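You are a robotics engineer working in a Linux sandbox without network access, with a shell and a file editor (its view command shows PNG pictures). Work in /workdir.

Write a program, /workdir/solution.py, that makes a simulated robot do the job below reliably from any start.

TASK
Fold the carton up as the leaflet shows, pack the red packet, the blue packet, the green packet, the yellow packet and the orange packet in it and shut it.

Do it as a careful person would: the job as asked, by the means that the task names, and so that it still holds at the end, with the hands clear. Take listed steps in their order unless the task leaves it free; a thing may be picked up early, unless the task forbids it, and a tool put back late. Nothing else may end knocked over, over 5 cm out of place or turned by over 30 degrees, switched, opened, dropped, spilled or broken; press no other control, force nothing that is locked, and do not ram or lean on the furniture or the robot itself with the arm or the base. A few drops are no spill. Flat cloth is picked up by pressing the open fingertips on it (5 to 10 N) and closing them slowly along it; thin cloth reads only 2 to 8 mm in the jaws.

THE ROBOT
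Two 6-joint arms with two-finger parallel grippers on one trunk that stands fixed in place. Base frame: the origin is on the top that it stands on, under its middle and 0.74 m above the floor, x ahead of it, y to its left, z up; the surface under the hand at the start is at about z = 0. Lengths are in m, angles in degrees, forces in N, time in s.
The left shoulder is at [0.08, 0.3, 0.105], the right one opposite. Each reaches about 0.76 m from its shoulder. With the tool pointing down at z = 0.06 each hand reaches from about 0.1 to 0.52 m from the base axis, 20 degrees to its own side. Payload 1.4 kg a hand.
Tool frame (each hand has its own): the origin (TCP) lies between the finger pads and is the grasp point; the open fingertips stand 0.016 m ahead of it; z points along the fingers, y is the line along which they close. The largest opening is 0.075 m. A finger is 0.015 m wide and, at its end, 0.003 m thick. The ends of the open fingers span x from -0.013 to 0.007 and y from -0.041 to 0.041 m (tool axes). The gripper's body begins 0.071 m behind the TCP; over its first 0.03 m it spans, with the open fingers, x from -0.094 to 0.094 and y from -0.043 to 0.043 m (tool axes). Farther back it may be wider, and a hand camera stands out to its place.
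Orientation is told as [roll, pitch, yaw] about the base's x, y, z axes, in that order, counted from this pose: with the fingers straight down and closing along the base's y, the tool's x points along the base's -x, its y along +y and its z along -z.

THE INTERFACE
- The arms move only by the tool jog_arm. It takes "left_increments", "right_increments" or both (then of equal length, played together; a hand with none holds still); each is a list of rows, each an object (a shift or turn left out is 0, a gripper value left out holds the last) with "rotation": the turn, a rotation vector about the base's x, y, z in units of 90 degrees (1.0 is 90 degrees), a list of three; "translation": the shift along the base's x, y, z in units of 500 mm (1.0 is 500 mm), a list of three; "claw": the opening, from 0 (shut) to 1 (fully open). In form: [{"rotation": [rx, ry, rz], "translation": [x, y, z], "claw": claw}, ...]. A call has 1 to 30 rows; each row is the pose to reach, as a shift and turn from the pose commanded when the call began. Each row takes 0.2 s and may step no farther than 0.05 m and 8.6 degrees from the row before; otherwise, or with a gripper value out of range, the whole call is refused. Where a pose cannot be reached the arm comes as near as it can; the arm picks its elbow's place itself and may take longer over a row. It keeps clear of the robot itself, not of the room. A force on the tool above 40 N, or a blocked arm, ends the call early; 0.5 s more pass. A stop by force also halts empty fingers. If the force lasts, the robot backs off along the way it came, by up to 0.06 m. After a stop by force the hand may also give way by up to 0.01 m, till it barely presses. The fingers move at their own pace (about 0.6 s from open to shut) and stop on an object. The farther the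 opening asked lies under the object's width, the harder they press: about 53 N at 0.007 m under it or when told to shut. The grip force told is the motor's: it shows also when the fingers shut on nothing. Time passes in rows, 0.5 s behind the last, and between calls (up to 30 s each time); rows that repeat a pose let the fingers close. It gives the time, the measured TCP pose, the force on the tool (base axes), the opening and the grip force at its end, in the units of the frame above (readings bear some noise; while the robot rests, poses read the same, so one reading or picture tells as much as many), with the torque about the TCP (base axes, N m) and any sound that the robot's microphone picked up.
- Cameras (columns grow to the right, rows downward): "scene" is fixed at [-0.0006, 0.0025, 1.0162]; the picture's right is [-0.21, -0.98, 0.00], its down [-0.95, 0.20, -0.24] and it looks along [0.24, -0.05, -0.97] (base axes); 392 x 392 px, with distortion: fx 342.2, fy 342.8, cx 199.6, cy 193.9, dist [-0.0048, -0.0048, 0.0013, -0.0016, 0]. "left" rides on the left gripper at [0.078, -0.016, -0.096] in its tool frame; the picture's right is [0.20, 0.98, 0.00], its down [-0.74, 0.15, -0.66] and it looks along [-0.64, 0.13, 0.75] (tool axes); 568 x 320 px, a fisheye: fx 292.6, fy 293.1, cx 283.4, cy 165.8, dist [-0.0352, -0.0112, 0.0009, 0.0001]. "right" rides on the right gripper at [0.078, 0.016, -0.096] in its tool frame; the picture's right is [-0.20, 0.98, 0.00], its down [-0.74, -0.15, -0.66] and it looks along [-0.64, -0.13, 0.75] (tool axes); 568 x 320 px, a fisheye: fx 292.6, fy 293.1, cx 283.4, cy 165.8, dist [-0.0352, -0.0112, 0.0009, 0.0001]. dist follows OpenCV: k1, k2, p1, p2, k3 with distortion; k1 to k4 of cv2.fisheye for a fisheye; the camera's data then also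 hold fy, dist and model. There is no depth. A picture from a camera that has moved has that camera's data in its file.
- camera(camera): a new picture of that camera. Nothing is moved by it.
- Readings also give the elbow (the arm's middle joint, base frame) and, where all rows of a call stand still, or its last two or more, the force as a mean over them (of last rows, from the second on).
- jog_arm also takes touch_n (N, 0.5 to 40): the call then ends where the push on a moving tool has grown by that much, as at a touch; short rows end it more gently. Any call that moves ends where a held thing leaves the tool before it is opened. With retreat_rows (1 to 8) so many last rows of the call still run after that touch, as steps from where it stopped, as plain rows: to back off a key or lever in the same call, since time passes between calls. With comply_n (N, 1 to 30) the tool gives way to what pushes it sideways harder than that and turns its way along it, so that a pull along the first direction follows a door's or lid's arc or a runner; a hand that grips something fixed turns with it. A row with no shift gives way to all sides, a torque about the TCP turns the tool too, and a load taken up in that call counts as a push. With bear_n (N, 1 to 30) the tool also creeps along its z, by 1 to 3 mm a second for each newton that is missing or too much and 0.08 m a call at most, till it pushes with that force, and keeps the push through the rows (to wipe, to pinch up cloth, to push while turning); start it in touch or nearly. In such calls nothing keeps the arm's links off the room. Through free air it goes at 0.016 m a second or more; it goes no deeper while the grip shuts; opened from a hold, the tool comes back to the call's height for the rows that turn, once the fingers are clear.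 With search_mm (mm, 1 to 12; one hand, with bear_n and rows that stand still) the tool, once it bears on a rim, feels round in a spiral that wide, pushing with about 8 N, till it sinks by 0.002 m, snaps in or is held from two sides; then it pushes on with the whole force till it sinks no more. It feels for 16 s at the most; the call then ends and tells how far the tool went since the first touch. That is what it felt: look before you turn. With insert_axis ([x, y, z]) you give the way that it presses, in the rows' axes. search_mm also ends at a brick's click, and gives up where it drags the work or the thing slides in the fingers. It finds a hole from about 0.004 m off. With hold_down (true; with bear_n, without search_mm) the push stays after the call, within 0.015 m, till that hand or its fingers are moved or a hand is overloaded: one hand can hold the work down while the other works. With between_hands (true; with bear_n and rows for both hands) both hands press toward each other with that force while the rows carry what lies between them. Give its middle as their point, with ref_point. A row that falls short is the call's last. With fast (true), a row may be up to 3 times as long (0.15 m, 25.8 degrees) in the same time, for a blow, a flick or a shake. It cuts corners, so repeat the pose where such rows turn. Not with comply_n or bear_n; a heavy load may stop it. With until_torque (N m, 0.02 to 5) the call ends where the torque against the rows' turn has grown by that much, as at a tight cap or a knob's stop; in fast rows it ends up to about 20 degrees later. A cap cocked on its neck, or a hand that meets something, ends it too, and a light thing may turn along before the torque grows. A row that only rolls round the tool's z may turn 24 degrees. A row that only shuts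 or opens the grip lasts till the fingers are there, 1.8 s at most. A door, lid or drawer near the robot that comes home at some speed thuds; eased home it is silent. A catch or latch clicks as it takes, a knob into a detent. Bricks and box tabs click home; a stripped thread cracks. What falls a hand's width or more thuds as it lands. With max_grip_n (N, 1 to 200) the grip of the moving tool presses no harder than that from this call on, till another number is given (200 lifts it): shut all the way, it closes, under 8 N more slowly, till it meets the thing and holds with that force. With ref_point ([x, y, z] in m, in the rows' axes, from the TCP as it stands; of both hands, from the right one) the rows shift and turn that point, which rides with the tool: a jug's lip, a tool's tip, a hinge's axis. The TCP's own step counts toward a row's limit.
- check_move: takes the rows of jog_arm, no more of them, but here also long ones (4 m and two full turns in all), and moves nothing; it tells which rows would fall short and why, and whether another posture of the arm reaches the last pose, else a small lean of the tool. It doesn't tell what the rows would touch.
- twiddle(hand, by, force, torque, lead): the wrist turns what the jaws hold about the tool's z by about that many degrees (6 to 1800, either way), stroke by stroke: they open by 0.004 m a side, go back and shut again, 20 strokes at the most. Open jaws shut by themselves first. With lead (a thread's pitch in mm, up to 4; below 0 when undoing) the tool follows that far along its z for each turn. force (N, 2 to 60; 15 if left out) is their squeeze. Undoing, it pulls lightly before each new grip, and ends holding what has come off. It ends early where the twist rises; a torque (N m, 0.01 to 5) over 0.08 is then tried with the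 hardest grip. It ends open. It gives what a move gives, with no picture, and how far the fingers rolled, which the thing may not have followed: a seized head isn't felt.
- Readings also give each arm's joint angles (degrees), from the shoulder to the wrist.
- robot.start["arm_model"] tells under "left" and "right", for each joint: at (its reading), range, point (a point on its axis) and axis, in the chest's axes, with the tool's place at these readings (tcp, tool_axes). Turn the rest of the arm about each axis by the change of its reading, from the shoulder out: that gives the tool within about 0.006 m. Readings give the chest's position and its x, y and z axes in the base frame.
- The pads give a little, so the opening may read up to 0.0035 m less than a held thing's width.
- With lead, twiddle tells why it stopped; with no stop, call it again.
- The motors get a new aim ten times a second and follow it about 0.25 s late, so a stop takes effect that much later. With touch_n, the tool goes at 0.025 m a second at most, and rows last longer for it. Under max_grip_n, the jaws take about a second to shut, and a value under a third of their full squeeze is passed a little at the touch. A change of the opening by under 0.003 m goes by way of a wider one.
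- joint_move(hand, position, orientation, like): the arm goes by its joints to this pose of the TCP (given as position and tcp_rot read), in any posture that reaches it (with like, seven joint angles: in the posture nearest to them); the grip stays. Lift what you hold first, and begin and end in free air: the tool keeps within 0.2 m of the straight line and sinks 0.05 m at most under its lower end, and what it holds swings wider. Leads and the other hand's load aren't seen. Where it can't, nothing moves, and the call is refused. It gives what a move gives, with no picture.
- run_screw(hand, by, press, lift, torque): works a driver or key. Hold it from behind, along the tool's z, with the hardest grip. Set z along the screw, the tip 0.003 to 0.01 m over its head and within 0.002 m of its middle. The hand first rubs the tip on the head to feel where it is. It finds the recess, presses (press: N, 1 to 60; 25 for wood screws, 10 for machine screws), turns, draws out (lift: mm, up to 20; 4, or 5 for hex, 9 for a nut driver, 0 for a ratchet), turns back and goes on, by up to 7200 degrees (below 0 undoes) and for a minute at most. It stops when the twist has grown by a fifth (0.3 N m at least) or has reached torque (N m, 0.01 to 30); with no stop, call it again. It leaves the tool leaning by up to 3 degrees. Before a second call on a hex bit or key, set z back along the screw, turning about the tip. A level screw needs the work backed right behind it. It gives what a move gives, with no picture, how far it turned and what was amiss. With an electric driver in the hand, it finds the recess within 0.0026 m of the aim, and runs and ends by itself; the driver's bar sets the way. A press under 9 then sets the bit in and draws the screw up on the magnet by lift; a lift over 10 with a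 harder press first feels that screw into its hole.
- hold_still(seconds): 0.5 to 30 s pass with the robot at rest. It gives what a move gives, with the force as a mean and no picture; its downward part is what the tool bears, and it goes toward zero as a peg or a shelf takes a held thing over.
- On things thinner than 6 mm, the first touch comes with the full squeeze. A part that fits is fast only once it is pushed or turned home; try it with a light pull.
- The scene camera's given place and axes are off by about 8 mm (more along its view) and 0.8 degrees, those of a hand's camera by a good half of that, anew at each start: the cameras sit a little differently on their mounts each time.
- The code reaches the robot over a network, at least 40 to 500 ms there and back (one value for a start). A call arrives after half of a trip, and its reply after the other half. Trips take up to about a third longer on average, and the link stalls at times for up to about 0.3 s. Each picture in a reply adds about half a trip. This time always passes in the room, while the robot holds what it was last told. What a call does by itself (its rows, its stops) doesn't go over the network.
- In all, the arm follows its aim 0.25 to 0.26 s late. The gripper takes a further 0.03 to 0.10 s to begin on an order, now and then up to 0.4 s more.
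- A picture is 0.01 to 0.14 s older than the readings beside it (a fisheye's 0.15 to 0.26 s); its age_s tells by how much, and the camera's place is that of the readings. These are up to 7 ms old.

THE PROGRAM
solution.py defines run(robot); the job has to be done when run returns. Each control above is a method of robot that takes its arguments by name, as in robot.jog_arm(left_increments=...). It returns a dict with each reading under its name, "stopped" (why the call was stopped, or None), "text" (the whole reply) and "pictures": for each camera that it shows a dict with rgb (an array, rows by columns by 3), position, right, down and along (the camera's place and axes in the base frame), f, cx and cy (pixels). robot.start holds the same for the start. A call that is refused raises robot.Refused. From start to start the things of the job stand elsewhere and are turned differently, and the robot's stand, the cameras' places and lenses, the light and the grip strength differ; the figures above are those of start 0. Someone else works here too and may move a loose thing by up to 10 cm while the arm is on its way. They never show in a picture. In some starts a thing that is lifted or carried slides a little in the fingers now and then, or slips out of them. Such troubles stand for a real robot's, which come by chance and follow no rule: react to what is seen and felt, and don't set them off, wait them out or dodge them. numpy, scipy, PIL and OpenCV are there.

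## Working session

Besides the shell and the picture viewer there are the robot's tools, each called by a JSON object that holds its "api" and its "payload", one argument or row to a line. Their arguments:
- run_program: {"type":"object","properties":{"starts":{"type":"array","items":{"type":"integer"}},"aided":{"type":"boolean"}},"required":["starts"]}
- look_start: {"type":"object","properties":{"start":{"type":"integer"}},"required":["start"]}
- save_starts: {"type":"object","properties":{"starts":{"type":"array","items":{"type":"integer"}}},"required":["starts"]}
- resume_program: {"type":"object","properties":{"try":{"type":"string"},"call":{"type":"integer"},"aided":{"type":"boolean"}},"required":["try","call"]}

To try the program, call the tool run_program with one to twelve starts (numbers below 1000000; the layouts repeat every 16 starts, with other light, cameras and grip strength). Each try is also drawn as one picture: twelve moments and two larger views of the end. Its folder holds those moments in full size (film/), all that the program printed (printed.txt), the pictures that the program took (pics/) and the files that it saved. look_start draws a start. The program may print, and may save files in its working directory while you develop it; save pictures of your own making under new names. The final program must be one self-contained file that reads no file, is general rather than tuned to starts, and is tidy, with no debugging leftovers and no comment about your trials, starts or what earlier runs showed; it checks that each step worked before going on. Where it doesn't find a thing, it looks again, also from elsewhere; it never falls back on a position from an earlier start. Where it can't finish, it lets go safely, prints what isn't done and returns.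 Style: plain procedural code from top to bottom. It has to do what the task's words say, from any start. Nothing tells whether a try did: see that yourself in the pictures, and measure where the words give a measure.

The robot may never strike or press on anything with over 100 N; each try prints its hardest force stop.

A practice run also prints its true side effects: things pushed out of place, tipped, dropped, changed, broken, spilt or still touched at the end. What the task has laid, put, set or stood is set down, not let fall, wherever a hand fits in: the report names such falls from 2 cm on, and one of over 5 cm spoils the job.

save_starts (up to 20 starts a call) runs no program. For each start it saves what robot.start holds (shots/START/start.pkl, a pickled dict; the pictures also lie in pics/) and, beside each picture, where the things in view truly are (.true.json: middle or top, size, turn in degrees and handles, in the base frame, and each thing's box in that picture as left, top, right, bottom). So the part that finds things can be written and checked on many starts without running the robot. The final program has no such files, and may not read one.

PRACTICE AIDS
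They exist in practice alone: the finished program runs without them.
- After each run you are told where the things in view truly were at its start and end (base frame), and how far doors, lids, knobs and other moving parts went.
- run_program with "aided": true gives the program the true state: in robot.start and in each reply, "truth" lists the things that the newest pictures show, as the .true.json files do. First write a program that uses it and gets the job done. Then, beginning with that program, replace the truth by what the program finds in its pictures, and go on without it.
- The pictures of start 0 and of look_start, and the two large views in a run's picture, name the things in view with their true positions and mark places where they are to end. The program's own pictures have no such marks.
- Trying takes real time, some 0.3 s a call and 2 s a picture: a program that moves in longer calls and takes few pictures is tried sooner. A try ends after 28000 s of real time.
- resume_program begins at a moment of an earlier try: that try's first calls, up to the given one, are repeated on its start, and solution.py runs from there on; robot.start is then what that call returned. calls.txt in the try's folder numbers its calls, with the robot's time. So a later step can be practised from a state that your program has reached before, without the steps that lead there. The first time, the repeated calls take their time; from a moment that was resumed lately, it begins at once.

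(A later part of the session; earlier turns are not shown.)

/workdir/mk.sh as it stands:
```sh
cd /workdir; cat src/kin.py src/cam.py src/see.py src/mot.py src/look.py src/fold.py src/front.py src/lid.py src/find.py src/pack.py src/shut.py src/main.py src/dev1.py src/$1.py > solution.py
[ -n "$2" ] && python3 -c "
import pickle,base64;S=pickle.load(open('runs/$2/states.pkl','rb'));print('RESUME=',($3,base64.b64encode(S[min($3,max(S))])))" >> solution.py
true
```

```bash
cd /workdir && sed -n 900,1290p solution.py
```

```text
    if not lies_well():
        attempt('placing the blank', lambda: slide_blank(goal), check, 6)


def hold_down(site, hand, x=0, y=36, lean=32, press=16):
    """Press the shut fingers on the base, but not so hard that the arm gives way far enough to seem blocked."""
    at = lambda z: spot(site, hand, x, y, z, lean)
    J = jacobian(hand, joints_to(hand, at(5)))[:3]
    press = min(press, 0.12 / np.linalg.norm(J / STIFFNESS @ J[2]))
    return [pose(at(70), 0, pace=0.04), pose(at(16)), pose(at(5), rows=4), pose(force=(0, 0, -press), rows=3, lead=0)]


def lift_side(hand, goal, press, lift, height):
    """Press a finger square against the side wall's edge and carry it up, so that it stays a little open."""
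    box, start = carton(), bend(hand + ' side')

    def arc(angle, press, lift=0, out=0, rows=3):
        c, s = cos_sin(angle)
        T = spot(box, hand, 0, 96.5 + (45 + out) * c, 0.5 + (45 + out) * s, 5 - 0.3 * angle, 0, finger=37.5)
        return pose(T, 1, toward(box, hand, 0, -press * c, lift - 0.7 * press * s), rows=rows)

    def backing(press):
        return pose(force=toward(box, hand, 0, 0.4 * press, -20 if press else -16))

    beside = arc(0, 0, out=8)['aim']
    holder = backing(0) if arms[other(hand)]['force'].any() else hold_down(box, other(hand), 0, 42, 38)
    move(**{other(hand): holder, hand: [above(beside, 0.06, 1), above(beside, 0.014), arc(0, 0, -6, 6, 4), pose()]})
    rise = [arc(angle, press, min(lift, angle / 5)) for angle in range(0, goal, 4)]
    move(**{other(hand): backing(press), hand: [arc(0, press, -6, rows=5), pose(), *rise]})
    for angle in range(goal, goal + 20, 3):
        if astray(hand) > 0.045:
            raise Trouble('the finger slid off the edge')
        if tip(hand)[2] < height:
            move(**{hand: arc(angle, press, lift, rows=2)})
    rest(2)
    expect(hand + ' side', max(start, 0.8 * (goal - 17)))
    move(**{other(hand): backing(0),
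            hand: [arc(0.8 * goal, press / 2), arc(0.6 * goal, 0), arc(0.6 * goal, 0, out=14)]})


def fold_side(hand, goal=148):
    """Get under the lifted side wall and push it well past upright, since it springs back."""
    box, start = carton(), bend(hand + ' side')
    at = lambda y, z: spot(box, hand, 0, y, z, 38, -6, finger=37.5)

    def place(angle, off=1.5):
        c, s = cos_sin(angle)
        y, z = (96.5 + 45 * c + off * s, 1.5 + 45 * s - off * c) - 8 * np.array(cos_sin(max(angle, 52)))
        return y, max(z, 5.5)

    def arc(angle):
        c, s = cos_sin(angle)
        push = np.interp(angle - start, (0, 15, 70), (1, 3.5, 5.5)) + np.interp(angle, (goal - 20, goal), (0, 5))
        force = toward(box, hand, 0, -push * s, push * min(c, 0.6))
        return pose(at(*place(angle)), force=force, finger=37.5 * SIDE[hand], rows=2)

    y, z = place(start, 6)
    if not arms[other(hand)]['force'].any():
        move(**{other(hand): hold_down(box, other(hand)), hand: pose(at(y + 20, 70), 1, pace=0.04)})
    move(**{hand: [pose(at(y + 18, z + 10), 1, rows=3), pose(at(y + 14, z), rows=3), pose(at(y, z), rows=3)]})
    move(**{hand: [arc(angle) for angle in np.arange(start + 4, 100, 10)]})
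    expect(hand + ' side', max(start, 45), 15)
    if astray(hand) > 0.02:
        raise Trouble('the finger stuck under the wall')
    move(**{hand: [arc(angle) for angle in np.linspace(106, goal, 5)]})
    rest(4)
    move(**{hand: [pose(at(69, 32), rows=3), pose(at(88, 65), rows=3)],
            other(hand): [pose(), pose(), *raised(other(hand))]})
    for name, angle in (('side', 85), ('front ear', -12), ('back ear', -12)):
        expect(f'{hand} {name}', angle, 8)


def raise_side(hand):
    name = hand + ' side'

    def step():
        place_blank()
        if bend(name) < 4:
            lift_side(hand, 24, 19, 2.5, 0.0155)
        if bend(name) < 13:
            lift_side(hand, 42, 12, 3, 0.027)
        fold_side(hand)

    attempt(f'raising the {name} wall', step, lambda: bent(hand, 80, name, hand + ' front ear', hand + ' back ear'), 8)


def fold_ear(hand, name):
    """Take an ear loosely between the fingers and twist it round its corner while the other hand holds the base."""
    place_blank(aside=0.015 if name == 'right front ear' else 0.027)
    box, s, end, start = carton(), SIDE[hand], 1 if 'back' in name else -1, max(bend(name), 0.6 * bend(name))

    def at(angle, z=24, askew=0):
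        site = box @ hinged((end * 63.2, s * 99, 24), (0, s * 0.05, 1), -end * s * angle)
        return spot(site, hand, end * 100, 99, z, 0, -20, 180 * (end < 0) - end * askew)

    askew = max(0, 20 - start)
    move(**{other(hand): hold_down(box, other(hand), 0, 42, 30, 14),
            hand: [pose(at(start, 70, askew), 0.6, pace=0.04), pose(), pose(), pose(at(start, askew=askew))]})
    twist = [pose(at(angle)) for angle in np.linspace(start + askew, 155, 10)[1:]]
    move(**{hand: [pose(at(start + askew), 0.06, rows=4), *twist]})
    rest(3)
    move(**{hand: [pose(at(angle)) for angle in (135, 115, 95)] + [pose(claw=0.25, rows=2), pose(at(95, 70))],
            other(hand): [pose()] * 3 + raised(other(hand))})
    expect(name, 88)


def fold_ears():
    for hand in HANDS:
        for name in (hand + ' back ear', hand + ' front ear'):
            attempt('folding the ' + name, lambda: fold_ear(hand, name), lambda: bent(hand, 78, name))


# ---------------------------------------------------------------- the front wall
CROSSWISE = placed(0.23, -0.01, -90)
LOCKED = {'front': 89.4, 'top': 83, 'inner': 96, 'left side': 89, 'right side': 89,
          'left front ear': 90, 'right front ear': 90}
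UNLOCKED = {'front': (25, 25, 25, 50, 50, 50, 50, 70),
            'top': (2, 20, 42, 20, 55, 55, 65, 70),
            'inner': (0, 10, 2, 10, 15, 45, 70, 85)}


def facing(box):
    """The carton's frame as the hands work on it from its front (left hand) and its back (right hand)."""
    return box @ frame(rz(np.pi / 2))


def nose_down(box, degrees):
    return box @ hinged((-66.5, 0, 1.5), (0, -1, 0), degrees)


def profile(*links):
    """y and z, seen from the side, of the end of links (length, angle) that start at a crease of the base."""
    return (66.5, 1.5) + sum(length * np.array(cos_sin(angle)) for length, angle in links)


def front_is_flat():
    return bend('front') < 17 and bend('top') + bend('inner') < 18


def swing_box():
    """Take the left wall and slide the box round, its lid in the air; tipping it on the way bends the front wall up."""
    box, midway = carton(), placed(0.225, -0.032, -44)
    at = lambda site, z=22: spot(site, 'left', 0, 99, z, 1, -8)
    slide = lambda A, B: [pose(at(nose_down(between(A, B, k), 13))) for k in np.linspace(0, 1, 5)]
    move(left=[pose(at(box, 70), 0.5, pace=0.04), pose(at(box)), pose(claw=0, rows=3), pose(rows=2)],
         right=parked('right'))
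    if front_is_flat():
        move(left=slide(box, midway) + [pose(at(nose_down(midway, a)), force=(0, 0, -a / 12)) for a in (25, 40, 55)])
        rest(3)
        move(left=[pose(at(nose_down(midway, a))) for a in (40, 25)])
        expect('front', 24)
        box = midway
    goal = CROSSWISE @ placed(0, 0, -2)
    move(left=slide(box, goal) + [pose(at(goal), rows=3), pose(), pose(claw=0.4, rows=3), pose(), pose(at(goal, 70))])
    expect_at(CROSSWISE)
    for name in ('base', 'back', 'lid'):
        expect(name, 1.5, 3)


def turn_crosswise():
    lies_well = lambda: lies_at(CROSSWISE, 0.03, 10) and not front_is_flat()

    def check():
        inspect('left', ['front'])
        return lies_well()

    if not lies_well():
        attempt('turning the carton', swing_box, check)


def on_inner(wall, over, along, off=0):
    """y and z of a point on the inner wall, which stands at the angle over to the front wall; off counts outward."""
    return profile((45, wall), (6.8, wall + min(over, 90)), (along, wall + over), (off, wall + over - 90))


def crease_top():
    """Take the inner wall between the fingers and bend it round one fingertip at the front wall's upper crease."""
    turn_crosswise()
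    site, start = facing(carton()), bend('front')

    def at(wall, lean, gap, out=0, lift=0):
        c, s = cos_sin(lean)
        y, z = on_inner(wall, 0, -12, -2 - lift) + out * np.array((s, c))
        return pose(spot(site, 'left', 48, y, z, lean, -15, finger=-gap / 2), gap / 75)

    entry = lambda along: pose(spot(site, 'left', 48, *on_inner(start, 0, along, -4), 52, -15), 0.45)
    move(right=hold_down(site, 'right', -15, 48, 42, 20),
         left=[above(entry(62)['aim'], 0.08, 0.45), entry(62), entry(10), at(28, 48, 26, lift=4)])
    move(left=[at(30, 30, 24), at(22, 5, 24), at(14, -15, 24), at(8, -28, 22)])
    rest(3)
    move(left=[at(16, -5, 24), at(22, 10, 30), at(22, 10, 30, 62)], right=[pose(), pose(), *raised('right')])
    for name, angle in (('front', 26), ('top', 35), ('inner', 2)):
        expect(name, angle)


def roll_front():
    """Push the front wall up and the inner wall over the ears, till a finger stands on each side of the two."""
    site, wall, over = facing(carton()), bend('front'), bend('top') + bend('inner')

    def behind(wall, over, along=31, off=3):
        y, z = on_inner(wall, over, along, off)
        total = wall + over
        gap = np.interp(total, (125, 170), (0, 1)) * max(0, np.interp(total, (208, 240), (96, 78)) - y)
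        T = spot(site, 'left', 48, y, z, np.interp(total, (80, 130, 210), (40, 30, 3)), finger=-gap / 2)
        return pose(T, gap / 75, (0, 0, -np.interp(total, (110, 150, 190, 250), (0, 2, 7, 4))), rows=2)

    def astride(wall, off=2, along=32, lean=50, gap=55, down=0):
        T = spot(site, 'left', 48, *profile((along, wall), (off, 0)), lean, finger=gap / 2)
        return pose(T, gap / 75, (0, 0, -down), rows=2)

    if wall < 42 or wall + over < 100:
        stages = [(22, 55), (35, 62), (50, 64), (64, 66), (76, 70), (84, 80),
                  (86, 95), (87, 108), (87, 120), (87, 135), (88, 150)]
        way = [behind(wall, over, 60, 20), behind(wall, over, off=10),
               *(behind(*stage) for stage in stages if sum(stage) > wall + over)]
    else:
        way = [astride(wall, 55, 40), astride(wall, 6), astride(75), astride(90), astride(90, 2, 33, 30, 45, 2),
               astride(90, 3, 30, 15, 42, 6), astride(90, 6, 22, 3, 37, 5)]
    move(right=hold_down(site, 'right', -15, 48, 42, 24), left=[above(way[0]['aim'], 0.1, way[0]['claw']), *way[:2]])
    move(left=way[2:])
    rest(1)


def latch_front():
    """Squeeze the two walls and rock the grip inward till the tabs click into the base, and once more to seat them."""
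    box = carton()

    def at(y, z, lean, gap, down=2, twist=0, rows=3):
        T = spot(facing(box), 'left', 48, y, z, lean)
        return pose(T, gap / 75, (0, 0, -down), rows=rows, torque=twist * box[:3, 1])

    move(left=at(58, 20, 0, 28), right=raised('right') + [parked('right')])
    move(left=[at(60, 18, -10, 22, 2, 0.2), at(62, 19, -10, 15, 2, 0.4)])
    for gap in (6, 6, 5, 4, 5):
        last = world['clicked']
        move(left=[at(63, 22, -3, 12), at(64, 24, 3, 11), at(64, 24, 3, gap, 2, -0.2)])
        move(left=[at(64, 23, 0, gap, 10, 0.3, 2), at(65, 22, -12, gap + 2.5, 16, 0.8, 5)])
        if last:
            rest(2)
            break
    move(left=[at(63, 20, -4, 18, 0), at(66, 20, 0, 75, 0, rows=5), at(66, 80, 0, 75, 0)])
    expect_at(box, 10)


def close_front():
    def step():
        if bend('top') + bend('inner') < 18:
            crease_top()
            inspect('left', ['front', 'top'])
        turn_crosswise()
        roll_front()
        latch_front()

    def check():
        if world['clicked']:
            for name, angle in LOCKED.items():
                expect(name, angle, 0.5)
        inspect('left', shapes=None if world['clicked'] else UNLOCKED)
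        return world['clicked']

    world['clicked'] = False
    attempt('locking the front wall', step, check, 6)


# ---------------------------------------------------------------- the back wall and the lid
FOR_WINGS, FOR_LID = placed(0.27, 0.02, -108), placed(0.265, 0.02, -85)


def on_lid(wall, lid, along, off=0):
    """y and z of a point on the lid, seen from the side; off counts outward."""
    return profile((45, wall), (along, wall + lid), (off, wall + lid - 90))


def at_front(box, z=22):
    return spot(facing(box), 'left', 45, 63, z, 0, -5)


def take_front():
    box = carton()
    move(left=[pose(at_front(box, 75), 0.5, pace=0.04), pose(at_front(box)), pose(claw=0.07, rows=3), pose(rows=2)])


def hold_front_at(goal):
    """Slide the tray to the goal by its front wall and keep hold of it. Tells where it has come to lie."""
    take_front()
    move(left=[pose(at_front(goal), rows=4), pose(force=(0, 0, -3), lead=0)])
    expect_at(goal, 4)
    if not look(HANDS) or not lies_at(goal, 0.012, 5) or arms['left']['width'] > 0.0105:
        raise Trouble('the wall has slid in the fingers')
    return carton()


def leave_front():
    move(left=[pose(claw=1, force=(0, 0, 0), rows=4), pose(), *raised('left', 0.075)])


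def raise_back():
    """Tip the tray by its front wall, catch the lid on a finger and push the back wall up against the ears."""
    def behind(site, y, z, lean, gap=75, pitch=0):
        return pose(spot(facing(site), 'right', -25, y, z, lean, pitch, finger=gap / 2), gap / 75)

    box, goal = carton(), placed(0.26, 0, -88)
    tipped = nose_down(goal, 22)
    take_front()
    move(left=[pose(at_front(nose_down(box, 22))), pose(at_front(tipped))], right=behind(tipped, 290, -25, 62))
    move(right=behind(tipped, 228, -28, 62))
    move(left=pose(at_front(goal), force=(0, 0, -3), rows=5), right=behind(goal, *on_lid(35, 0, 108), 58))
    move(right=[behind(goal, *on_lid(wall, lid, 104, 2), lean, 50, -15)
                for wall, lid, lean in ((55, 0, 52), (72, 0, 45), (90, 0, 40), (90, 12, 35))])
    rest(3)
    move(right=[behind(goal, *on_lid(wall, 0, along, 2), 45, 60)
                for wall, along in ((80, 104), (60, 105), (38, 115), (38, 180))])
    leave_front()
    expect_at(goal)
    expect('base', 0, 0.05)
    expect('back', 44)
    expect('lid', 1, 3)


def fold_wing(name, corner):
    """Take a wing by its corner and twist it in."""
    side, first, rests = SIDE[name.split()[0]], np.clip(bend(name), 12, 72), bend('back') + 0.7 * bend('lid')
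    box = hold_front_at(FOR_WINGS)

    def at(wall, angle, along=corner):
        wing = box @ hinged((66.6, 0, 1.5), (0, -1, 0), wall) @ hinged((173, side * 91.9, 1.5), (side, 0, 0), angle)
        R = wing[:3, :3] @ np.array([[0, 0, -1], [-side, 0, 0], [0, side, 0]])
        return frame(R, apply(wing, np.array([along, side * 123, 1.5]) / 1000) - R @ TIP)

    move(right=[pose(at(55, max(50, first), 295), 0.7, pace=0.04),
                pose(at(rests + 2, first + 3, 245)), pose(at(rests, first))])
    move(right=[pose(at(48 if first < 30 else rests, first), 0, rows=4), pose(rows=2),
                *(pose(at(min(40 + a / 3, 60), a)) for a in np.linspace(first + 18, 160, 10))])
    rest(7)
    move(right=[pose(at(58, 140)), pose(at(52, 120)), pose(at(46, 97)), pose(claw=0.25, rows=3), pose(at(46, 90, 295))])
    leave_front()
    expect(name, 88)


def fold_wings():
    for name, edge_on in (('left wing', 1), ('right wing', 0)):
        grips, bars = itertools.cycle((206, 210, 202)), itertools.count(85, -2)
        attempt('folding the ' + name, lambda: fold_wing(name, next(grips)),
                lambda: bent('left', next(bars), name, first=edge_on))


def fold_flap():
    """Take the lid's flap from its edge and twist it in."""
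    wall, start = bend('back') + 0.7 * bend('lid'), bend('flap')
    site = facing(hold_front_at(FOR_LID))

    def at(wall, angle, out=14):
        return spot(site, 'right', 0, *profile((168, wall), (out, wall + angle)), 90 - wall - angle, -20)

    move(right=[pose(at(wall, min(start, 25), 55), 0.8, pace=0.04), pose(at(wall, start))])
    twist = [pose(at(*angles)) for angles in np.linspace((wall, start), (18, 108), 6)[1:]]
    move(right=[pose(claw=0, rows=4), pose(rows=2), *twist])
    rest(3)
    move(right=[pose(at(22, 75)), pose(at(30, 55), 0.2, rows=3), pose(at(40, 35, 20), 0.7), pose(at(40, 25, 55))])
    leave_front()
    expect('back', 27)
    expect('flap', 60)


def fold_lid():
    attempt('raising the back wall', raise_back, lambda: bent('left', 34, 'back'))
    fold_wings()
    attempt('folding the flap', fold_flap, lambda: bent('left', 50, 'flap', 'back'))


# ---------------------------------------------------------------- seeing the packets
SIZES = {'red': (82, 27, 20), 'blue': (78, 26, 18), 'green': (86, 28, 20),
         'yellow': (70, 24, 18), 'orange': (74, 24, 17)}
# Hue, its spread and the least saturation: in plain light first, then paled by glare.
COLOURS = {'red': [(0, 13, 0.58), (0, 10, 0.35)], 'blue': [(215, 25, 0.3)], 'green': [(125, 45, 0.3), (125, 45, 0.2)],
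           'yellow': [(48, 11, 0.7), (53, 11, 0.3)], 'orange': [(25, 9, 0.76), (27, 10, 0.66), (29, 11, 0.56)]}
CORNERS = np.array(list(np.ndindex(2, 2, 2))) - 0.5


def packet_frame(state):
    return frame(Rotation.from_euler('xyz', state[3:6], degrees=True).as_matrix(), state[:3] / 1000)


def outline_model(name):
    def model(view, guess):
        eye, corners = eye_frame(view, known['mean']), CORNERS * SIZES[name]
        pixels = project(view, apply(inverse(eye) @ packet_frame(guess), corners / 1000))
        rim = corners[cv2.convexHull(pixels.astype(np.float32), returnPoints=False)[:, 0]]
        lines = np.vstack([pieces(a, b, 3) for a, b in zip(rim, np.roll(rim, -1, 0))])
        ends = lambda state: apply(inverse(eye) @ packet_frame(state), lines * (1 + state[6] / np.array(SIZES[name])))
        return np.full(len(lines), name), ends
```

```bash
cd /workdir && sed -n 1450,1660p solution.py; cat notes.txt; cat src/dev1.py; cat src/e34.py; cat ed.py
```

```text
    move(**{hand: [pose(inside(32), pace=0.006), pose(inside(75))]})
    world['packets'][name] = carton() @ placed(0, ROW[name][0] / 1000, 0)
    world['set down'] = name


def corners_in_box(name):
    return apply(inverse(carton()), corners(name)) * 1000


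def is_in(name):
    """Look, and tell whether the packet lies in its place, clear of where the lid, its flap and its wings will come."""
    find_packet(name)
    points = corners_in_box(name)
    return (np.abs(points - (5, 0, 0)) < (62, 88, 40)).all() and np.abs(points[:, 1] - ROW[name][0]).max() < 30


def push_up(name, beyond):
    """Push a packet along the floor of the box against the one before it, to make room for the next."""
    hand = world['packer']
    at = lambda y, z: spot(carton(), hand, 5, SIDE[hand] * y, z, -SIDE[hand] * 16, 0)
    start, end = corners_in_box(name)[:, 1].min() - 10, ROW[name][1] - SIZES[name][1] / 2 - 3 + beyond
    move(**{hand: [pose(at(start, 60), 0, rows=4), pose(at(start, 11), pace=0.01),
                   pose(at(end, 11), pace=0.004), pose()]})
    move(**{hand: [pose(at(end - 10, 14), rows=2), pose(at(end - 10, 70))]})
    world['packets'][name] = carton() @ placed(0, ROW[name][1] / 1000, 0)


def is_pushed_up(name):
    find_packet(name)
    return corners_in_box(name)[:, 1].min() > ROW[name][1] - SIZES[name][1] / 2 - 11


def pack_packet(name):
    def step():
        if not lies_at(goal, 0.025, 8):
            bring_box(goal)
            find_packet(name)
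        put_in(name)

    goal = placed(0.195, np.clip(world['free side'], -0.02, 0.02), 0)
    bring_box(goal)
    find_packet(name)
    attempt(f'packing the {name} packet', step, lambda: is_in(name) and world['set down'] == name, 8)
    if ROW[name][1] > ROW[name][0]:
        beyond = itertools.count(1, 4)
        attempt(f'pushing up the {name} packet', lambda: push_up(name, next(beyond)), lambda: is_pushed_up(name))


# ---------------------------------------------------------------- shutting
LID_SHAPES = {'back': (88, 72, 55, 45, 25),
              'lid': (93, 50, 45, 15, 0),
              'flap': (85, 62, 62, 62, 62)}


def insist(hand, way, tolerance=0.0025, most=9):
    """Bear on harder or softer till the loaded hand has come as far along this way as its aim."""
    for _ in range(3):
        miss = (apply(arms[hand]['aim'], TIP) - tip(hand)) @ way
        if abs(miss) < tolerance:
            return
        J = jacobian(hand, arms[hand]['read'])[:3]
        force = arms[hand]['force'][:3] + np.linalg.solve(J / STIFFNESS @ J.T + 0.0003 * np.eye(3), miss * way)
        move(**{hand: pose(force=force * min(1, most / np.linalg.norm(force)))})


def lid_slope():
    """How far the lid has come over from upright."""
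    return bend('back') + bend('lid') - 90


def behind_lid(wall, angle, along, lean, gap=0, inward=0, down=0):
    """The right hand's upper finger on the outside of the lid; with the hand open, the lower one backs the box."""
    site, pitch = facing(carton()), np.interp(wall, (30, 90), (8, -4))
    T = spot(site, 'right', 0, *on_lid(wall, angle, along, 3), lean, pitch, finger=-gap / 2 - 1)
    return pose(T, gap / 75, toward(site, 'right', 0, -inward, -down))


def before_lid(y, z, lean=45, inward=0, down=0, **more):
    site = facing(carton())
    return pose(spot(site, 'left', 0, y, z, lean, -8), 0, toward(site, 'left', 0, -inward, -down), **more)


def on_flap(lid, flap, off=3, **more):
    y, z = profile((45, 90), (123, 90 + lid), (21, 90 + lid + flap), (off, lid + flap))
    return before_lid(-y, z, **more)


def lift_lying_lid():
    """Hold the front wall down, get under the lid and lead it over."""
    bring_box(FOR_LID)
    below = min(bend('back') + 0.7 * bend('lid'), 45) - 9
    move(left=[before_lid(70, 80, 55), before_lid(64, 58, 55), before_lid(64, 50, 55),
               before_lid(64, 50, 55, 1, 7, lead=0, rows=2)],
         right=[behind_lid(38, 0, 200, 30), behind_lid(below + 6, 0, 165, 50), behind_lid(below, 0, 145, 60)])
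    move(right=[behind_lid(below, 0, 98, 60), behind_lid(45, 0, 98, 62), behind_lid(65, 0, 80, 60),
                behind_lid(85, 0, 60, 55, 0, 1), behind_lid(90, 15, 58, 50, 20, 2)])
    move(right=[behind_lid(90, 35, 59, 45, 45, 2, 1), behind_lid(90, 50, 60, 42, 70, 2, 1),
                behind_lid(90, 63, 60, 42, 75, 3, 2.5)])


def tip_standing_lid():
    """Push the back wall up before touching a lid that is bent already, or its wings come down on the ears."""
    def behind_wall(y, lean, inward=0):
        return pose(spot(site, 'right', 0, y, 31, lean, -4, finger=38.5), 1, toward(site, 'right', 0, -inward, 0))

    if not lies_at(FOR_LID, 0.02, 8):
        hold_front_at(FOR_LID)
        leave_front()
    site = facing(carton())
    move(left=[before_lid(90, 75, 55), before_lid(80, 33, 55), before_lid(72, 33, 55)],
         right=[above(behind_wall(170, 45)['aim'], 0.1, 1), behind_wall(150, 64), behind_wall(92, 78)])
    move(left=[before_lid(70, 33, 55, 4, rows=3), before_lid(70, 33, 55, 5, rows=3)],
         right=[behind_wall(78, 78, 4), behind_wall(70, 76, 6), behind_wall(70, 60, 6)])
    move(left=[before_lid(71, 33, 55, 1), before_lid(80, 40, 55)], right=behind_lid(90, 63, 60, 42, 75, 3, 2.5))


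def bring_lid_over():
    """Bring the lid over till the flap hangs above the front wall."""
    (lift_lying_lid if lid_slope() < -20 else tip_standing_lid)()
    box = carton()
    if astray('right') > 0.014:
        raise Trouble('the lid is caught on something')
    move(left=[before_lid(72, 55, 55), before_lid(100, 65), before_lid(100, 85)],
         right=pose(force=toward(facing(box), 'right', 0, -2, -3), lead=0))
    expect('back', 89, 2)
    expect('lid', 61, 4)
    if not look(HANDS, ['flap']) or not lies_at(box, 0.02, 10):
        raise Trouble('the box has not stayed between the hands')


def tuck_flap():
    """Bend the flap in and keep it so, following the lid, till it has come down behind the front wall."""
    site, flap, seen, high = facing(carton()), bend('flap') - 3, lid_slope(), tip('right')[2]
    felt = lambda: seen + 1300 * (high - tip('right')[2])
    move(left=[on_flap(seen + 2, flap - 5, 20), on_flap(seen + 2, flap)])
    move(left=[on_flap(seen + 2, 75, inward=1, down=1), on_flap(seen + 2, 95, inward=3)])
    move(left=on_flap(felt() + 3, 120, 0, inward=4, lean=50), right=pose(force=toward(site, 'right', 0, -5, -4)))
    insist('left', site[:3, 1])
    for aim in (69, 75, 81, 85, 88):
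        move(left=on_flap(min(felt() + 5, 77), np.interp(felt(), (66, 74), (118, 112)), 0, inward=4, down=1, lean=47),
             right=behind_lid(90, aim, 62, 75 - aim / 2, 75, 3.3, 3))
        if felt() > 75:
            move(left=before_lid(90, 60), right=behind_lid(90, max(aim, 82), 62, 35, 75, 0, 3))
            return
    raise Trouble('the lid does not come down')


def press_lid():
    site = facing(carton())
    move(right=[behind_lid(90, 85, 63, 33, 75, 0, 4), behind_lid(90, 91, 64, 30, 75, 0, 7)])
    rest(3)
    world['lid home'] = tip('right')[2] < 0.03
    move(left=before_lid(120, 90),
         right=[behind_lid(90, 85, 55, 30, 75), pose(spot(site, 'right', 0, 130, 120, 30, -8))])


def shut_lid():
    world['lid home'] = False
    if lid_slope() < 78:
        bring_lid_over()
        tuck_flap()
    else:
        move(left=parked('left'), right=[above(behind_lid(90, 85, 55, 30, 75)['aim'], 0.11, 1), pose()])
    press_lid()


def is_shut():
    """The hand has felt the lid go home, and it shows so from one of the views."""
    for first in range(len(FAR_VIEWS)):
        inspect('left', shapes=LID_SHAPES, first=first)
        if not world['lid home']:
            break
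        if bend('back') > 78 and lid_slope() > 81:
            return True
    return False


# ---------------------------------------------------------------- the job
def get_ready():
    find_carton()
    place_blank(0.012)
    calibrate()


def shut_box():
    attempt('shutting the lid', shut_lid, is_shut)


def run(robot):
    steps = [('finding the blank', get_ready),
             *((f'raising the {hand} side wall', raise_side, hand) for hand in HANDS),
             ('folding the ears', fold_ears),
             ('locking the front wall', close_front),
             ('folding the back wall, the wings and the flap', fold_lid),
             *((f'packing the {name} packet', pack_packet, name) for name in SIZES),
             ('shutting the lid', shut_box)]
    begin(robot)
    for k, (_, step, *arguments) in enumerate(steps):
        try:
            step(*arguments)
        except Exception as reason:
            print(f'Stopped: {reason}. Not done:', ', '.join(what for what, *_ in steps[k:]))
            let_go()
            break
    else:
        print('The carton is folded, packed and shut.')
    go_look('left', PARKED, 1)
PRINT 5 -0.027
PRINT 5 0.027
PRINT 12 -0.027
PRINT 12 0.027
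PRINT 30 -0.027
PRINT 30 0.027

import pickle, time, sys, base64
np.set_printoptions(precision=1,suppress=True,linewidth=170)
LOG=[]; TRUE={}; STATES={}; NOTES=open('notes.txt','w'); RESUME=None
def note(*w): NOTES.write(' '.join(map(str,w))+'\n');NOTES.flush()
import builtins
def print(*w): note('PRINT',*w)
class Spy:
    def __init__(s,r): s.r=r; s.Refused=r.Refused; s.start=r.start; s.n=0
    def __getattr__(s,name):
        def call(**kw):
            if 'aim' in arms['left']: STATES[s.n]=pickle.dumps((known,{k:v for k,v in world.items() if k not in('robot','reply')},CLAW))
            r=getattr(s.r,name)(**kw); s.n+=1; CLAW.update({h:kw[h+'_increments'][-1]['claw'] for h in HANDS if h+'_increments' in kw})
            for t in r.get('truth',[]): TRUE[t['name'].replace('carton ','')]=dict(t,n=s.n)
            if name=='camera': LOG.append((kw['camera'],r['pictures'][kw['camera']],{h:dict(a) for h,a in arms.items()},dict(TRUE),s.n,STATES[s.n-1]))
            for l in r['text'].split('\n'):
                if l and not l.startswith(('left_','right_','chest','clock','taken')) and not re.search('joints allow|stops so far',l): note('   !',s.n,name,re.sub('approached as far as the arm can: |; the commanded.*|; shor.*','',l))
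            return r
        return call
CLAW={}
SHORT={'left side':'LS','right side':'RS','left front ear':'LF','right front ear':'RF','left back ear':'LB','right back ear':'RB','front wall':'F','wall top':'T','inner wall':'I','back wall':'B','lid':'L','lid flap':'P','left lid wing':'LW','right lid wing':'RW'}
MINE=dict(zip(CREASES,'X F T I B L P LS RS LF RF LB RB LW RW'.split()))
def restore(k,w):
    world.update(w)
    if 'creep' not in k:
        k=dict(mean=np.insert(k['mean'],59,0),spread=np.insert(np.insert(k['spread'],59,0,0),59,0,1));k['spread'][59,59]=1e-4;world['latched']=bool(w['locked'])
        k['creep']=np.where((abs(k['mean'][BENDS])>1)&~np.isin(CREASES,w['locked']),2,.3);k['creep'][0]=.01
    known.update(k)
def true_box():
    if 'carton' not in TRUE: return carton()
    c=TRUE['carton'];return placed(*c['centre'][:2],c['yaw']+90)
LAST={};I=lambda v:','.join('%d'%x for x in np.round(v))
def say(label='',hands=HANDS):
    n=world['robot'].n;B=inverse(true_box());r=world['reply'];out=[]
    if 'carton' in TRUE:
        c=TRUE['carton'];now={'box':I([*(np.array(c['centre'])*1000),c['yaw']+90,c['tilt']]),**{SHORT[k]:'%d'%round(t['now']) for k,t in sorted(TRUE.items()) if k in SHORT}}
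        now.update({k[:3]:I([*(np.array(t['centre'])*1000),t['yaw'],t['tilt']]) for k,t in TRUE.items() if k.endswith('packet') and 'centre' in t})
        out=['%s=%s'%(k,v) for k,v in now.items() if LAST.get(k,'0')!=v];LAST.update(now)
    note(n,label,*out,*['| %s %s e%s f%s w%.0f/%.0f'%(h[0],I(apply(B,tip(h))*1000),I(B[:3,:3]@(tip(h)-apply(arms[h]['aim'],TIP))*1000),I(B[:3,:3]@r[h+'_ft_force']),r[h+'_gripper_width']*1000,r.get(h+'_gripper_force',0)) for h in hands])
def snap(*cams):
    for cam in cams: world['robot'].camera(camera=cam)
_move,_rest,_look,_believe=move,rest,look,believe
def move(**k):
    label=sys._getframe(1).f_code.co_name
    try: _move(**k)
    finally:
        if label!='go_look': say(label,[h for h in HANDS if h in k])
def rest(t): _rest(t);say('rest',())
def believe(fit): _believe(fit);LAST['fit']=fit
def look(hand,doubts=(),shapes=None,**k):
    t=time.process_time();ok=_look(hand,doubts,shapes,**k);out=[];doubts=[*doubts,*(shapes or ())]
    if 'carton' in TRUE:
        c=TRUE['carton'];out=['err',I(known['mean'][PLACE]-[c['centre'][0]*1000,c['centre'][1]*1000,(c['yaw']+270)%360-180])]
    T={SHORT[k]:t['now'] for k,t in TRUE.items() if k in SHORT and t['n']>=world['robot'].n-1}
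    out+=['%s=%d'%(k,round(bend(n)))+('(%+d)'%round(bend(n)-T[k]) if k in T else '') for n,k in MINE.items() if n in doubts or abs(bend(n)-T.get(k,bend(n)))>4]
    note(world['robot'].n,'LOOK',hand[0][0],'%.2f'%share_found(LAST['fit']) if ok else 'LOST',I(known['mean'][PLACE]),*out,'%.0fs'%(time.process_time()-t));return ok
_packet_in=packet_in
def packet_in(view,name):
    f=_packet_in(view,name);t=TRUE.get(name+' packet')
    if f: note(world['robot'].n,'SEES',name,'%.2f %d'%(share_found(f,[name]),f['score']),I(f['mean']),*(['err',I([*(f['mean'][:3]-np.array(t['centre'])*1000),(f['mean'][5]-t['yaw']+90)%180-90])] if t and 'centre' in t else []))
    else: note(world['robot'].n,'SEES no',name)
    return f
_run,_begin=run,begin
def begin(robot): pass
def main(): _run(None)
def run(robot):
    _begin(Spy(robot))
    for t in robot.start.get('truth',[]): TRUE.setdefault(t['name'].replace('carton ',''),dict(t,n=0))
    if RESUME:
        k,w,c=pickle.loads(base64.b64decode(RESUME[1]));restore(k,w);world['robot'].n+=RESUME[0]
        for h in HANDS: take_over(h);arms[h].update(aim=tool(h),claw=c[h])
    try: main()
    except (Trouble,Unfinished) as e: note('TROUBLE',e)
    finally: pickle.dump(LOG,open('log.pkl','wb'));world['robot'].hold_still(seconds=.5);pickle.dump(STATES,open('states.pkl','wb'))
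_send=send
def send(tracks,*a,**k):
    try: _send(tracks,*a,**k)
    except Trouble:
        for h,t in tracks.items():
            q=t[-1][0];note('   CMD',h,I(np.degrees(q)),'read',I(np.degrees(arms[h]['read'])),I(1000*(forward(h,q)-forward(h,arms[h]['read']))[:3,3]))
        raise
    for h,t in tracks.items():
        if arms[h]['force'][2]<-12:
            q=t[-1][0];note('   cmd',h,I(np.degrees(q)),'off',I(np.degrees(q-arms[h]['read'])),I(1000*(forward(h,q)-forward(h,arms[h]['read']))[:3,3]),'%.0f mm %.1f deg'%tuple(np.array(apart(forward(h,q),forward(h,arms[h]['read'])))*(1000,1)))
def main():
    get_ready()
    for h in HANDS: raise_side(h)
    fold_ears()
def sub(f,a,b):
    s=open('/workdir/src/'+f).read();assert s.count(a)==1,(f,a,s.count(a));open('/workdir/src/'+f,'w').write(s.replace(a,b))
def fun(f,text):
    """replace (or append) the top-level functions given in text"""
    import re
    s=open('/workdir/src/'+f).read()
    for part in re.split(r'\n\n\n(?=def )',text.strip('\n')):
        name=re.match(r'def (\w+)',part)[1]
        m=re.search(r'^def %s\(.*?(?=\n\n\n|\n*\Z)'%name,s,re.S|re.M)
        s=s[:m.start()]+part+s[m.end():] if m else s.rstrip('\n')+'\n\n\n'+part+'\n'
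    open('/workdir/src/'+f,'w').write(s)
```

```bash
cd /workdir && cat n.sh d.sh br.sh last.sh cnt.sh; cat runs/085_start2007/calls.txt | tr '\n' ';'; ls runs/085_start2007/pics | grep png | tr '\n' ' '; echo; ls runs/085_start2009/pics | grep png | tr '\n' ' '; sh mk.sh e34
```

```text
r=$(ls -d runs/* | tail -1); echo $r; sed -E 's/ (red|blu|gre|yel|ora)=[^ ]*//g' $r/notes.txt | cut -c1-${1:-170}
awk -v A=$2 -v B=$3 '{n=($1=="!")?$2:$1} n+0>=A&&n+0<=B' runs/$1/notes.txt | cut -c1-${4:-175}
# one line per start: looks (share, doubted angles), prints and troubles
for r in runs/$1_*; do printf '%s: ' ${r#runs/}; sed -n "/${2:-lift_side}/,\$p" $r/notes.txt | awk '/LOOK/{printf "%s[%s]",$1,$4;for(i=8;i<NF;i++)printf " %s",$i;printf "; ";next} /left the tool/{printf "(left%s) ",$2;next} /PRINT|TROUBLE|!/{printf "\n  %s\n  ",substr($0,1,130)}'; echo; done
rm -f v/m.png; R=$(ls -dt runs/* | head -1); echo $R; cat $R/notes.txt
P=$(ls $R/pics/*.png 2>/dev/null | grep -v /000_)
[ -n "$P" ] && python3 mont.py ${1:-3} ${2:-1} 1 $P
for r in runs/$1_*; do printf '%s: ' ${r#runs/}; awk '$2~/^[a-z_]+$/&&$1!="PRINT"{c[$2]++} END{n=split("slide_blank lift_side fold_side fold_ear swing_box crease_top roll_front latch_front raise_back fold_wing fold_flap turn_tray hover let_go",k," ");for(i=1;i<=n;i++)printf "%s %d ",substr(k[i],1,6),c[k[i]];print ""}' $r/notes.txt; done
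1 1.1 s hold_still;2 4.5 s jog_arm;3 4.6 s camera;4 6.2 s jog_arm;5 6.3 s camera;6 9.4 s jog_arm;7 9.4 s camera;8 19.8 s jog_arm;9 19.9 s camera;10 21.6 s jog_arm;11 21.6 s camera;12 24.7 s jog_arm;13 24.8 s camera;14 36.8 s jog_arm;15 40.0 s jog_arm;16 43.6 s jog_arm;17 43.7 s camera;18 43.9 s camera;19 73.8 s jog_arm;20 75.8 s jog_arm;21 79.5 s jog_arm;22 79.6 s camera;23 79.7 s camera;24 87.6 s jog_arm;25 89.0 s jog_arm;26 92.6 s jog_arm;27 92.7 s camera;28 92.8 s camera;29 100.5 s jog_arm;30 101.8 s jog_arm;31 105.5 s jog_arm;32 105.5 s camera;33 105.7 s camera;34 113.3 s jog_arm;35 114.7 s jog_arm;36 118.3 s jog_arm;37 118.4 s camera;38 118.5 s camera;39 126.1 s jog_arm;40 127.5 s jog_arm;41 131.1 s jog_arm;42 131.2 s camera;43 131.3 s camera;44 134.5 s jog_arm;45 136.7 s jog_arm;46 138.7 s jog_arm;000_left.png 000_right.png 000_scene.png 003_left.png 006_left.png 008_left.png 011_right.png 013_right.png 015_right.png 021_left.png 022_right.png 028_left.png 029_right.png 034_left.png 036_right.png 041_left.png 042_right.png 047_left.png 048_right.png 053_left.png 054_right.png 
000_left.png 000_right.png 000_scene.png 003_left.png 006_left.png 009_left.png 012_right.png 014_right.png 017_right.png 023_left.png 024_right.png 030_left.png 031_right.png 033_left.png 036_left.png 039_left.png 041_left.png 044_right.png 046_right.png 049_right.png 051_right.png 084_left.png 085_right.png 120_right.png 121_left.png 131_left.png 132_right.png 140_left.png 141_right.png 160_left.png 161_right.png 180_left.png 181_right.png 200_left.png 201_right.png 219_left.png 220_right.png 
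```

{"api": "run_program", "payload": {
  "starts": [2007,2009],
  "aided": true
}}

```text
start 2007: the program ran to its end; ended at 120 s after 44 calls; force stops 0; side effects: none; picture: runs/086_start2007/film.png
truly, at the start (base frame, m): carton middle [0.213, -0.088, 0.002], turned -56.0 degrees; red packet middle [0.311, 0.195, 0.019], turned -168.0 degrees; carton inside top [0.214, -0.087, 0.003], turned -56.0 degrees; blue packet middle [0.358, 0.261, 0.018], turned -168.0 degrees; green packet middle [0.288, 0.303, 0.019], turned -168.0 degrees; yellow packet middle [0.37, -0.449, 0.018], turned -115.0 degrees; orange packet middle [0.281, -0.452, 0.018], turned -115.0 degrees; left order board middle [0.329, 0.255, 0.005], turned 102.0 degrees; right order board middle [0.326, -0.451, 0.005], turned 155.0 degrees; carton left lid wing middle [0.299, 0.1, 0.002], turned to 0.0 degrees (shut 90.0, open 0.0); carton lid flap middle [0.423, 0.053, 0.002], turned to 0.0 degrees (shut 90.0, open 0.0); carton right front ear middle [0.203, -0.238, 0.002], turned to -0.0 degrees (shut 90.0, open 0.0); orange t-shirt middle [0.411, 0.579, 0.035], its own corners (two of the hem, then the upper outer ends) [[0.383, 0.545, 0.006], [0.394, 0.603, 0.005], [0.379, 0.665, 0.005], [0.448, 0.531, 0.005]], the middle of its top edge [0.427, 0.635, 0.026], 20% lying open; blue washing tub middle [0.4, 0.58, 0.035], turned -90.0 degrees; carton lid middle [0.357, 0.008, 0.002], turned to -0.0 degrees (shut 90.0, open 0.0); carton left back ear middle [0.22, 0.06, 0.002], turned to 0.0 degrees (shut 90.0, open 0.0)
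truly, at the end (base frame, m): carton middle [0.183, -0.036, 0.002], turned -85.0 degrees; red packet middle [0.311, 0.195, 0.019], turned -168.0 degrees; carton inside top [0.185, -0.035, 0.003], turned -85.0 degrees; blue packet middle [0.358, 0.261, 0.018], turned -168.0 degrees; green packet middle [0.288, 0.303, 0.019], turned -168.0 degrees; yellow packet middle [0.37, -0.449, 0.018], turned -115.0 degrees; orange packet middle [0.281, -0.452, 0.018], turned -115.0 degrees; carton left side middle [0.174, 0.083, 0.002], turned to 0.1 degrees (shut 90.0, open 0.0); carton left back ear middle [0.262, 0.09, 0.002], turned to 0.3 degrees (shut 90.0, open 0.0); carton left front ear middle [0.082, 0.076, 0.002], turned to 0.0 degrees (shut 90.0, open 0.0); carton back wall middle [0.272, -0.028, 0.002], turned to -0.1 degrees (shut 90.0, open 0.0); carton left lid wing middle [0.35, 0.087, 0.002], turned to 0.4 degrees (shut 90.0, open 0.0); carton right back ear middle [0.281, -0.147, 0.002], turned to 0.2 degrees (shut 90.0, open 0.0); carton front wall middle [0.094, -0.043, 0.002], turned to -0.0 degrees (shut 90.0, open 0.0); carton right side middle [0.193, -0.154, 0.002], turned to 0.1 degrees (shut 90.0, open 0.0); carton lid middle [0.356, -0.022, 0.002], turned to 0.0 degrees (shut 90.0, open 0.0)
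truly, parts that move: carton left lid wing turns from 90 (shut) to 0 (open) degrees: 0 at the start, 0 to 0.4 on the way, 0.4 at the end; carton lid flap turns from 90 (shut) to 0 (open) degrees: 0 at the start, 0 to 0.7 on the way, 0.7 at the end; carton right front ear turns from 90 (shut) to 0 (open) degrees: -0 at the start, -0 to -0 on the way, 0 at the end; carton lid turns from 90 (shut) to 0 (open) degrees: -0 at the start, -0 to 0.1 on the way, 0 at the end; carton left back ear turns from 90 (shut) to 0 (open) degrees: 0 at the start, 0 to 0.3 on the way, 0.3 at the end; carton left side turns from 90 (shut) to 0 (open) degrees: 0 at the start, 0 to 0.1 on the way, 0.1 at the end; carton right side turns from 90 (shut) to 0 (open) degrees: 0 at the start, 0 to 0.1 on the way, 0.1 at the end; carton back wall turns from 90 (shut) to 0 (open) degrees: -0 at the start, -0.1 to -0 on the way, -0.1 at the end

start 2009: the program ran to its end; ended at 450 s after 180 calls; force stops 1, the hardest at 40 N; side effects: none; picture: runs/086_start2009/film.png
truly, at the start (base frame, m): carton middle [0.186, 0.096, 0.002], turned -120.0 degrees; red packet middle [0.124, 0.522, 0.019], turned 98.0 degrees; blue packet middle [0.187, 0.471, 0.018], turned 98.0 degrees; green packet middle [0.232, 0.538, 0.019], turned 98.0 degrees; yellow packet middle [0.326, -0.287, 0.018], turned 130.0 degrees; orange packet middle [0.361, -0.204, 0.018], turned 130.0 degrees; right order board middle [0.344, -0.246, 0.005], turned 40.0 degrees; carton left back ear middle [0.322, 0.156, 0.002], turned to 0.0 degrees (shut 90.0, open 0.0); carton leaflet middle [0.616, 0.262, 0.133], turned -82.0 degrees; carton left side middle [0.245, 0.2, 0.002], turned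 to 0.0 degrees (shut 90.0, open 0.0); carton left lid wing middle [0.393, 0.104, 0.002], turned to 0.0 degrees (shut 90.0, open 0.0); carton left front ear middle [0.165, 0.245, 0.002], turned to -0.0 degrees (shut 90.0, open 0.0); carton right lid wing middle [0.286, -0.085, 0.002], turned to 0.0 degrees (shut 90.0, open 0.0); carton lid flap middle [0.406, -0.028, 0.002], turned to 0.0 degrees (shut 90.0, open 0.0); carton back wall middle [0.264, 0.052, 0.002], turned to -0.0 degrees (shut 90.0, open 0.0); carton lid middle [0.337, 0.011, 0.002], turned to -0.0 degrees (shut 90.0, open 0.0)
truly, at the end (base frame, m): carton middle [0.177, 0.038, 0.002], turned -96.0 degrees; red packet middle [0.124, 0.522, 0.019], turned 98.0 degrees; carton inside top [0.179, 0.037, 0.003], turned -96.0 degrees; blue packet middle [0.187, 0.471, 0.018], turned 98.0 degrees; green packet middle [0.232, 0.538, 0.019], turned 98.0 degrees; yellow packet middle [0.329, -0.289, 0.018], turned 129.0 degrees; orange packet middle [0.365, -0.208, 0.018], turned 129.0 degrees; carton left back ear middle [0.249, 0.107, 0.029], turned to 88.1 degrees (shut 90.0, open 0.0); carton left side middle [0.188, 0.139, 0.024], turned to 77.1 degrees (shut 90.0, open 0.0); carton left front ear middle [0.107, 0.124, 0.029], turned to 56.5 degrees (shut 90.0, open 0.0); carton back wall middle [0.266, 0.028, 0.002], turned to 0.0 degrees (shut 90.0, open 0.0); carton front wall middle [0.088, 0.047, 0.002], turned to 0.2 degrees (shut 90.0, open 0.0); right order board middle [0.347, -0.248, 0.005], turned 39.0 degrees; carton right side middle [0.167, -0.06, 0.024], turned to 85.2 degrees (shut 90.0, open 0.0); carton wall top middle [0.063, 0.05, 0.002], turned to -0.0 degrees (shut 90.0, open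 0.0); carton left lid wing middle [0.364, 0.128, 0.002], turned to 0.3 degrees (shut 90.0, open 0.0)
truly, parts that move: carton left back ear turns from 90 (shut) to 0 (open) degrees: 0 at the start, -29.7 to 151.3 on the way, 88.1 at the end; carton left side turns from 90 (shut) to 0 (open) degrees: 0 at the start, 0 to 147.2 on the way, 77.1 at the end; carton left lid wing turns from 90 (shut) to 0 (open) degrees: 0 at the start, 0 to 0.4 on the way, 0.3 at the end; carton left front ear turns from 90 (shut) to 0 (open) degrees: -0 at the start, -29.8 to 96.8 on the way, 56.5 at the end; carton right lid wing turns from 90 (shut) to 0 (open) degrees: 0 at the start, 0 to 0.7 on the way, 0.6 at the end; carton lid flap turns from 90 (shut) to 0 (open) degrees: 0 at the start, 0 to 0.5 on the way, 0.5 at the end; carton back wall turns from 90 (shut) to 0 (open) degrees: -0 at the start, -0.1 to 0.1 on the way, 0 at the end; carton lid turns from 90 (shut) to 0 (open) degrees: -0 at the start, -0.1 to -0 on the way, -0 at the end
```

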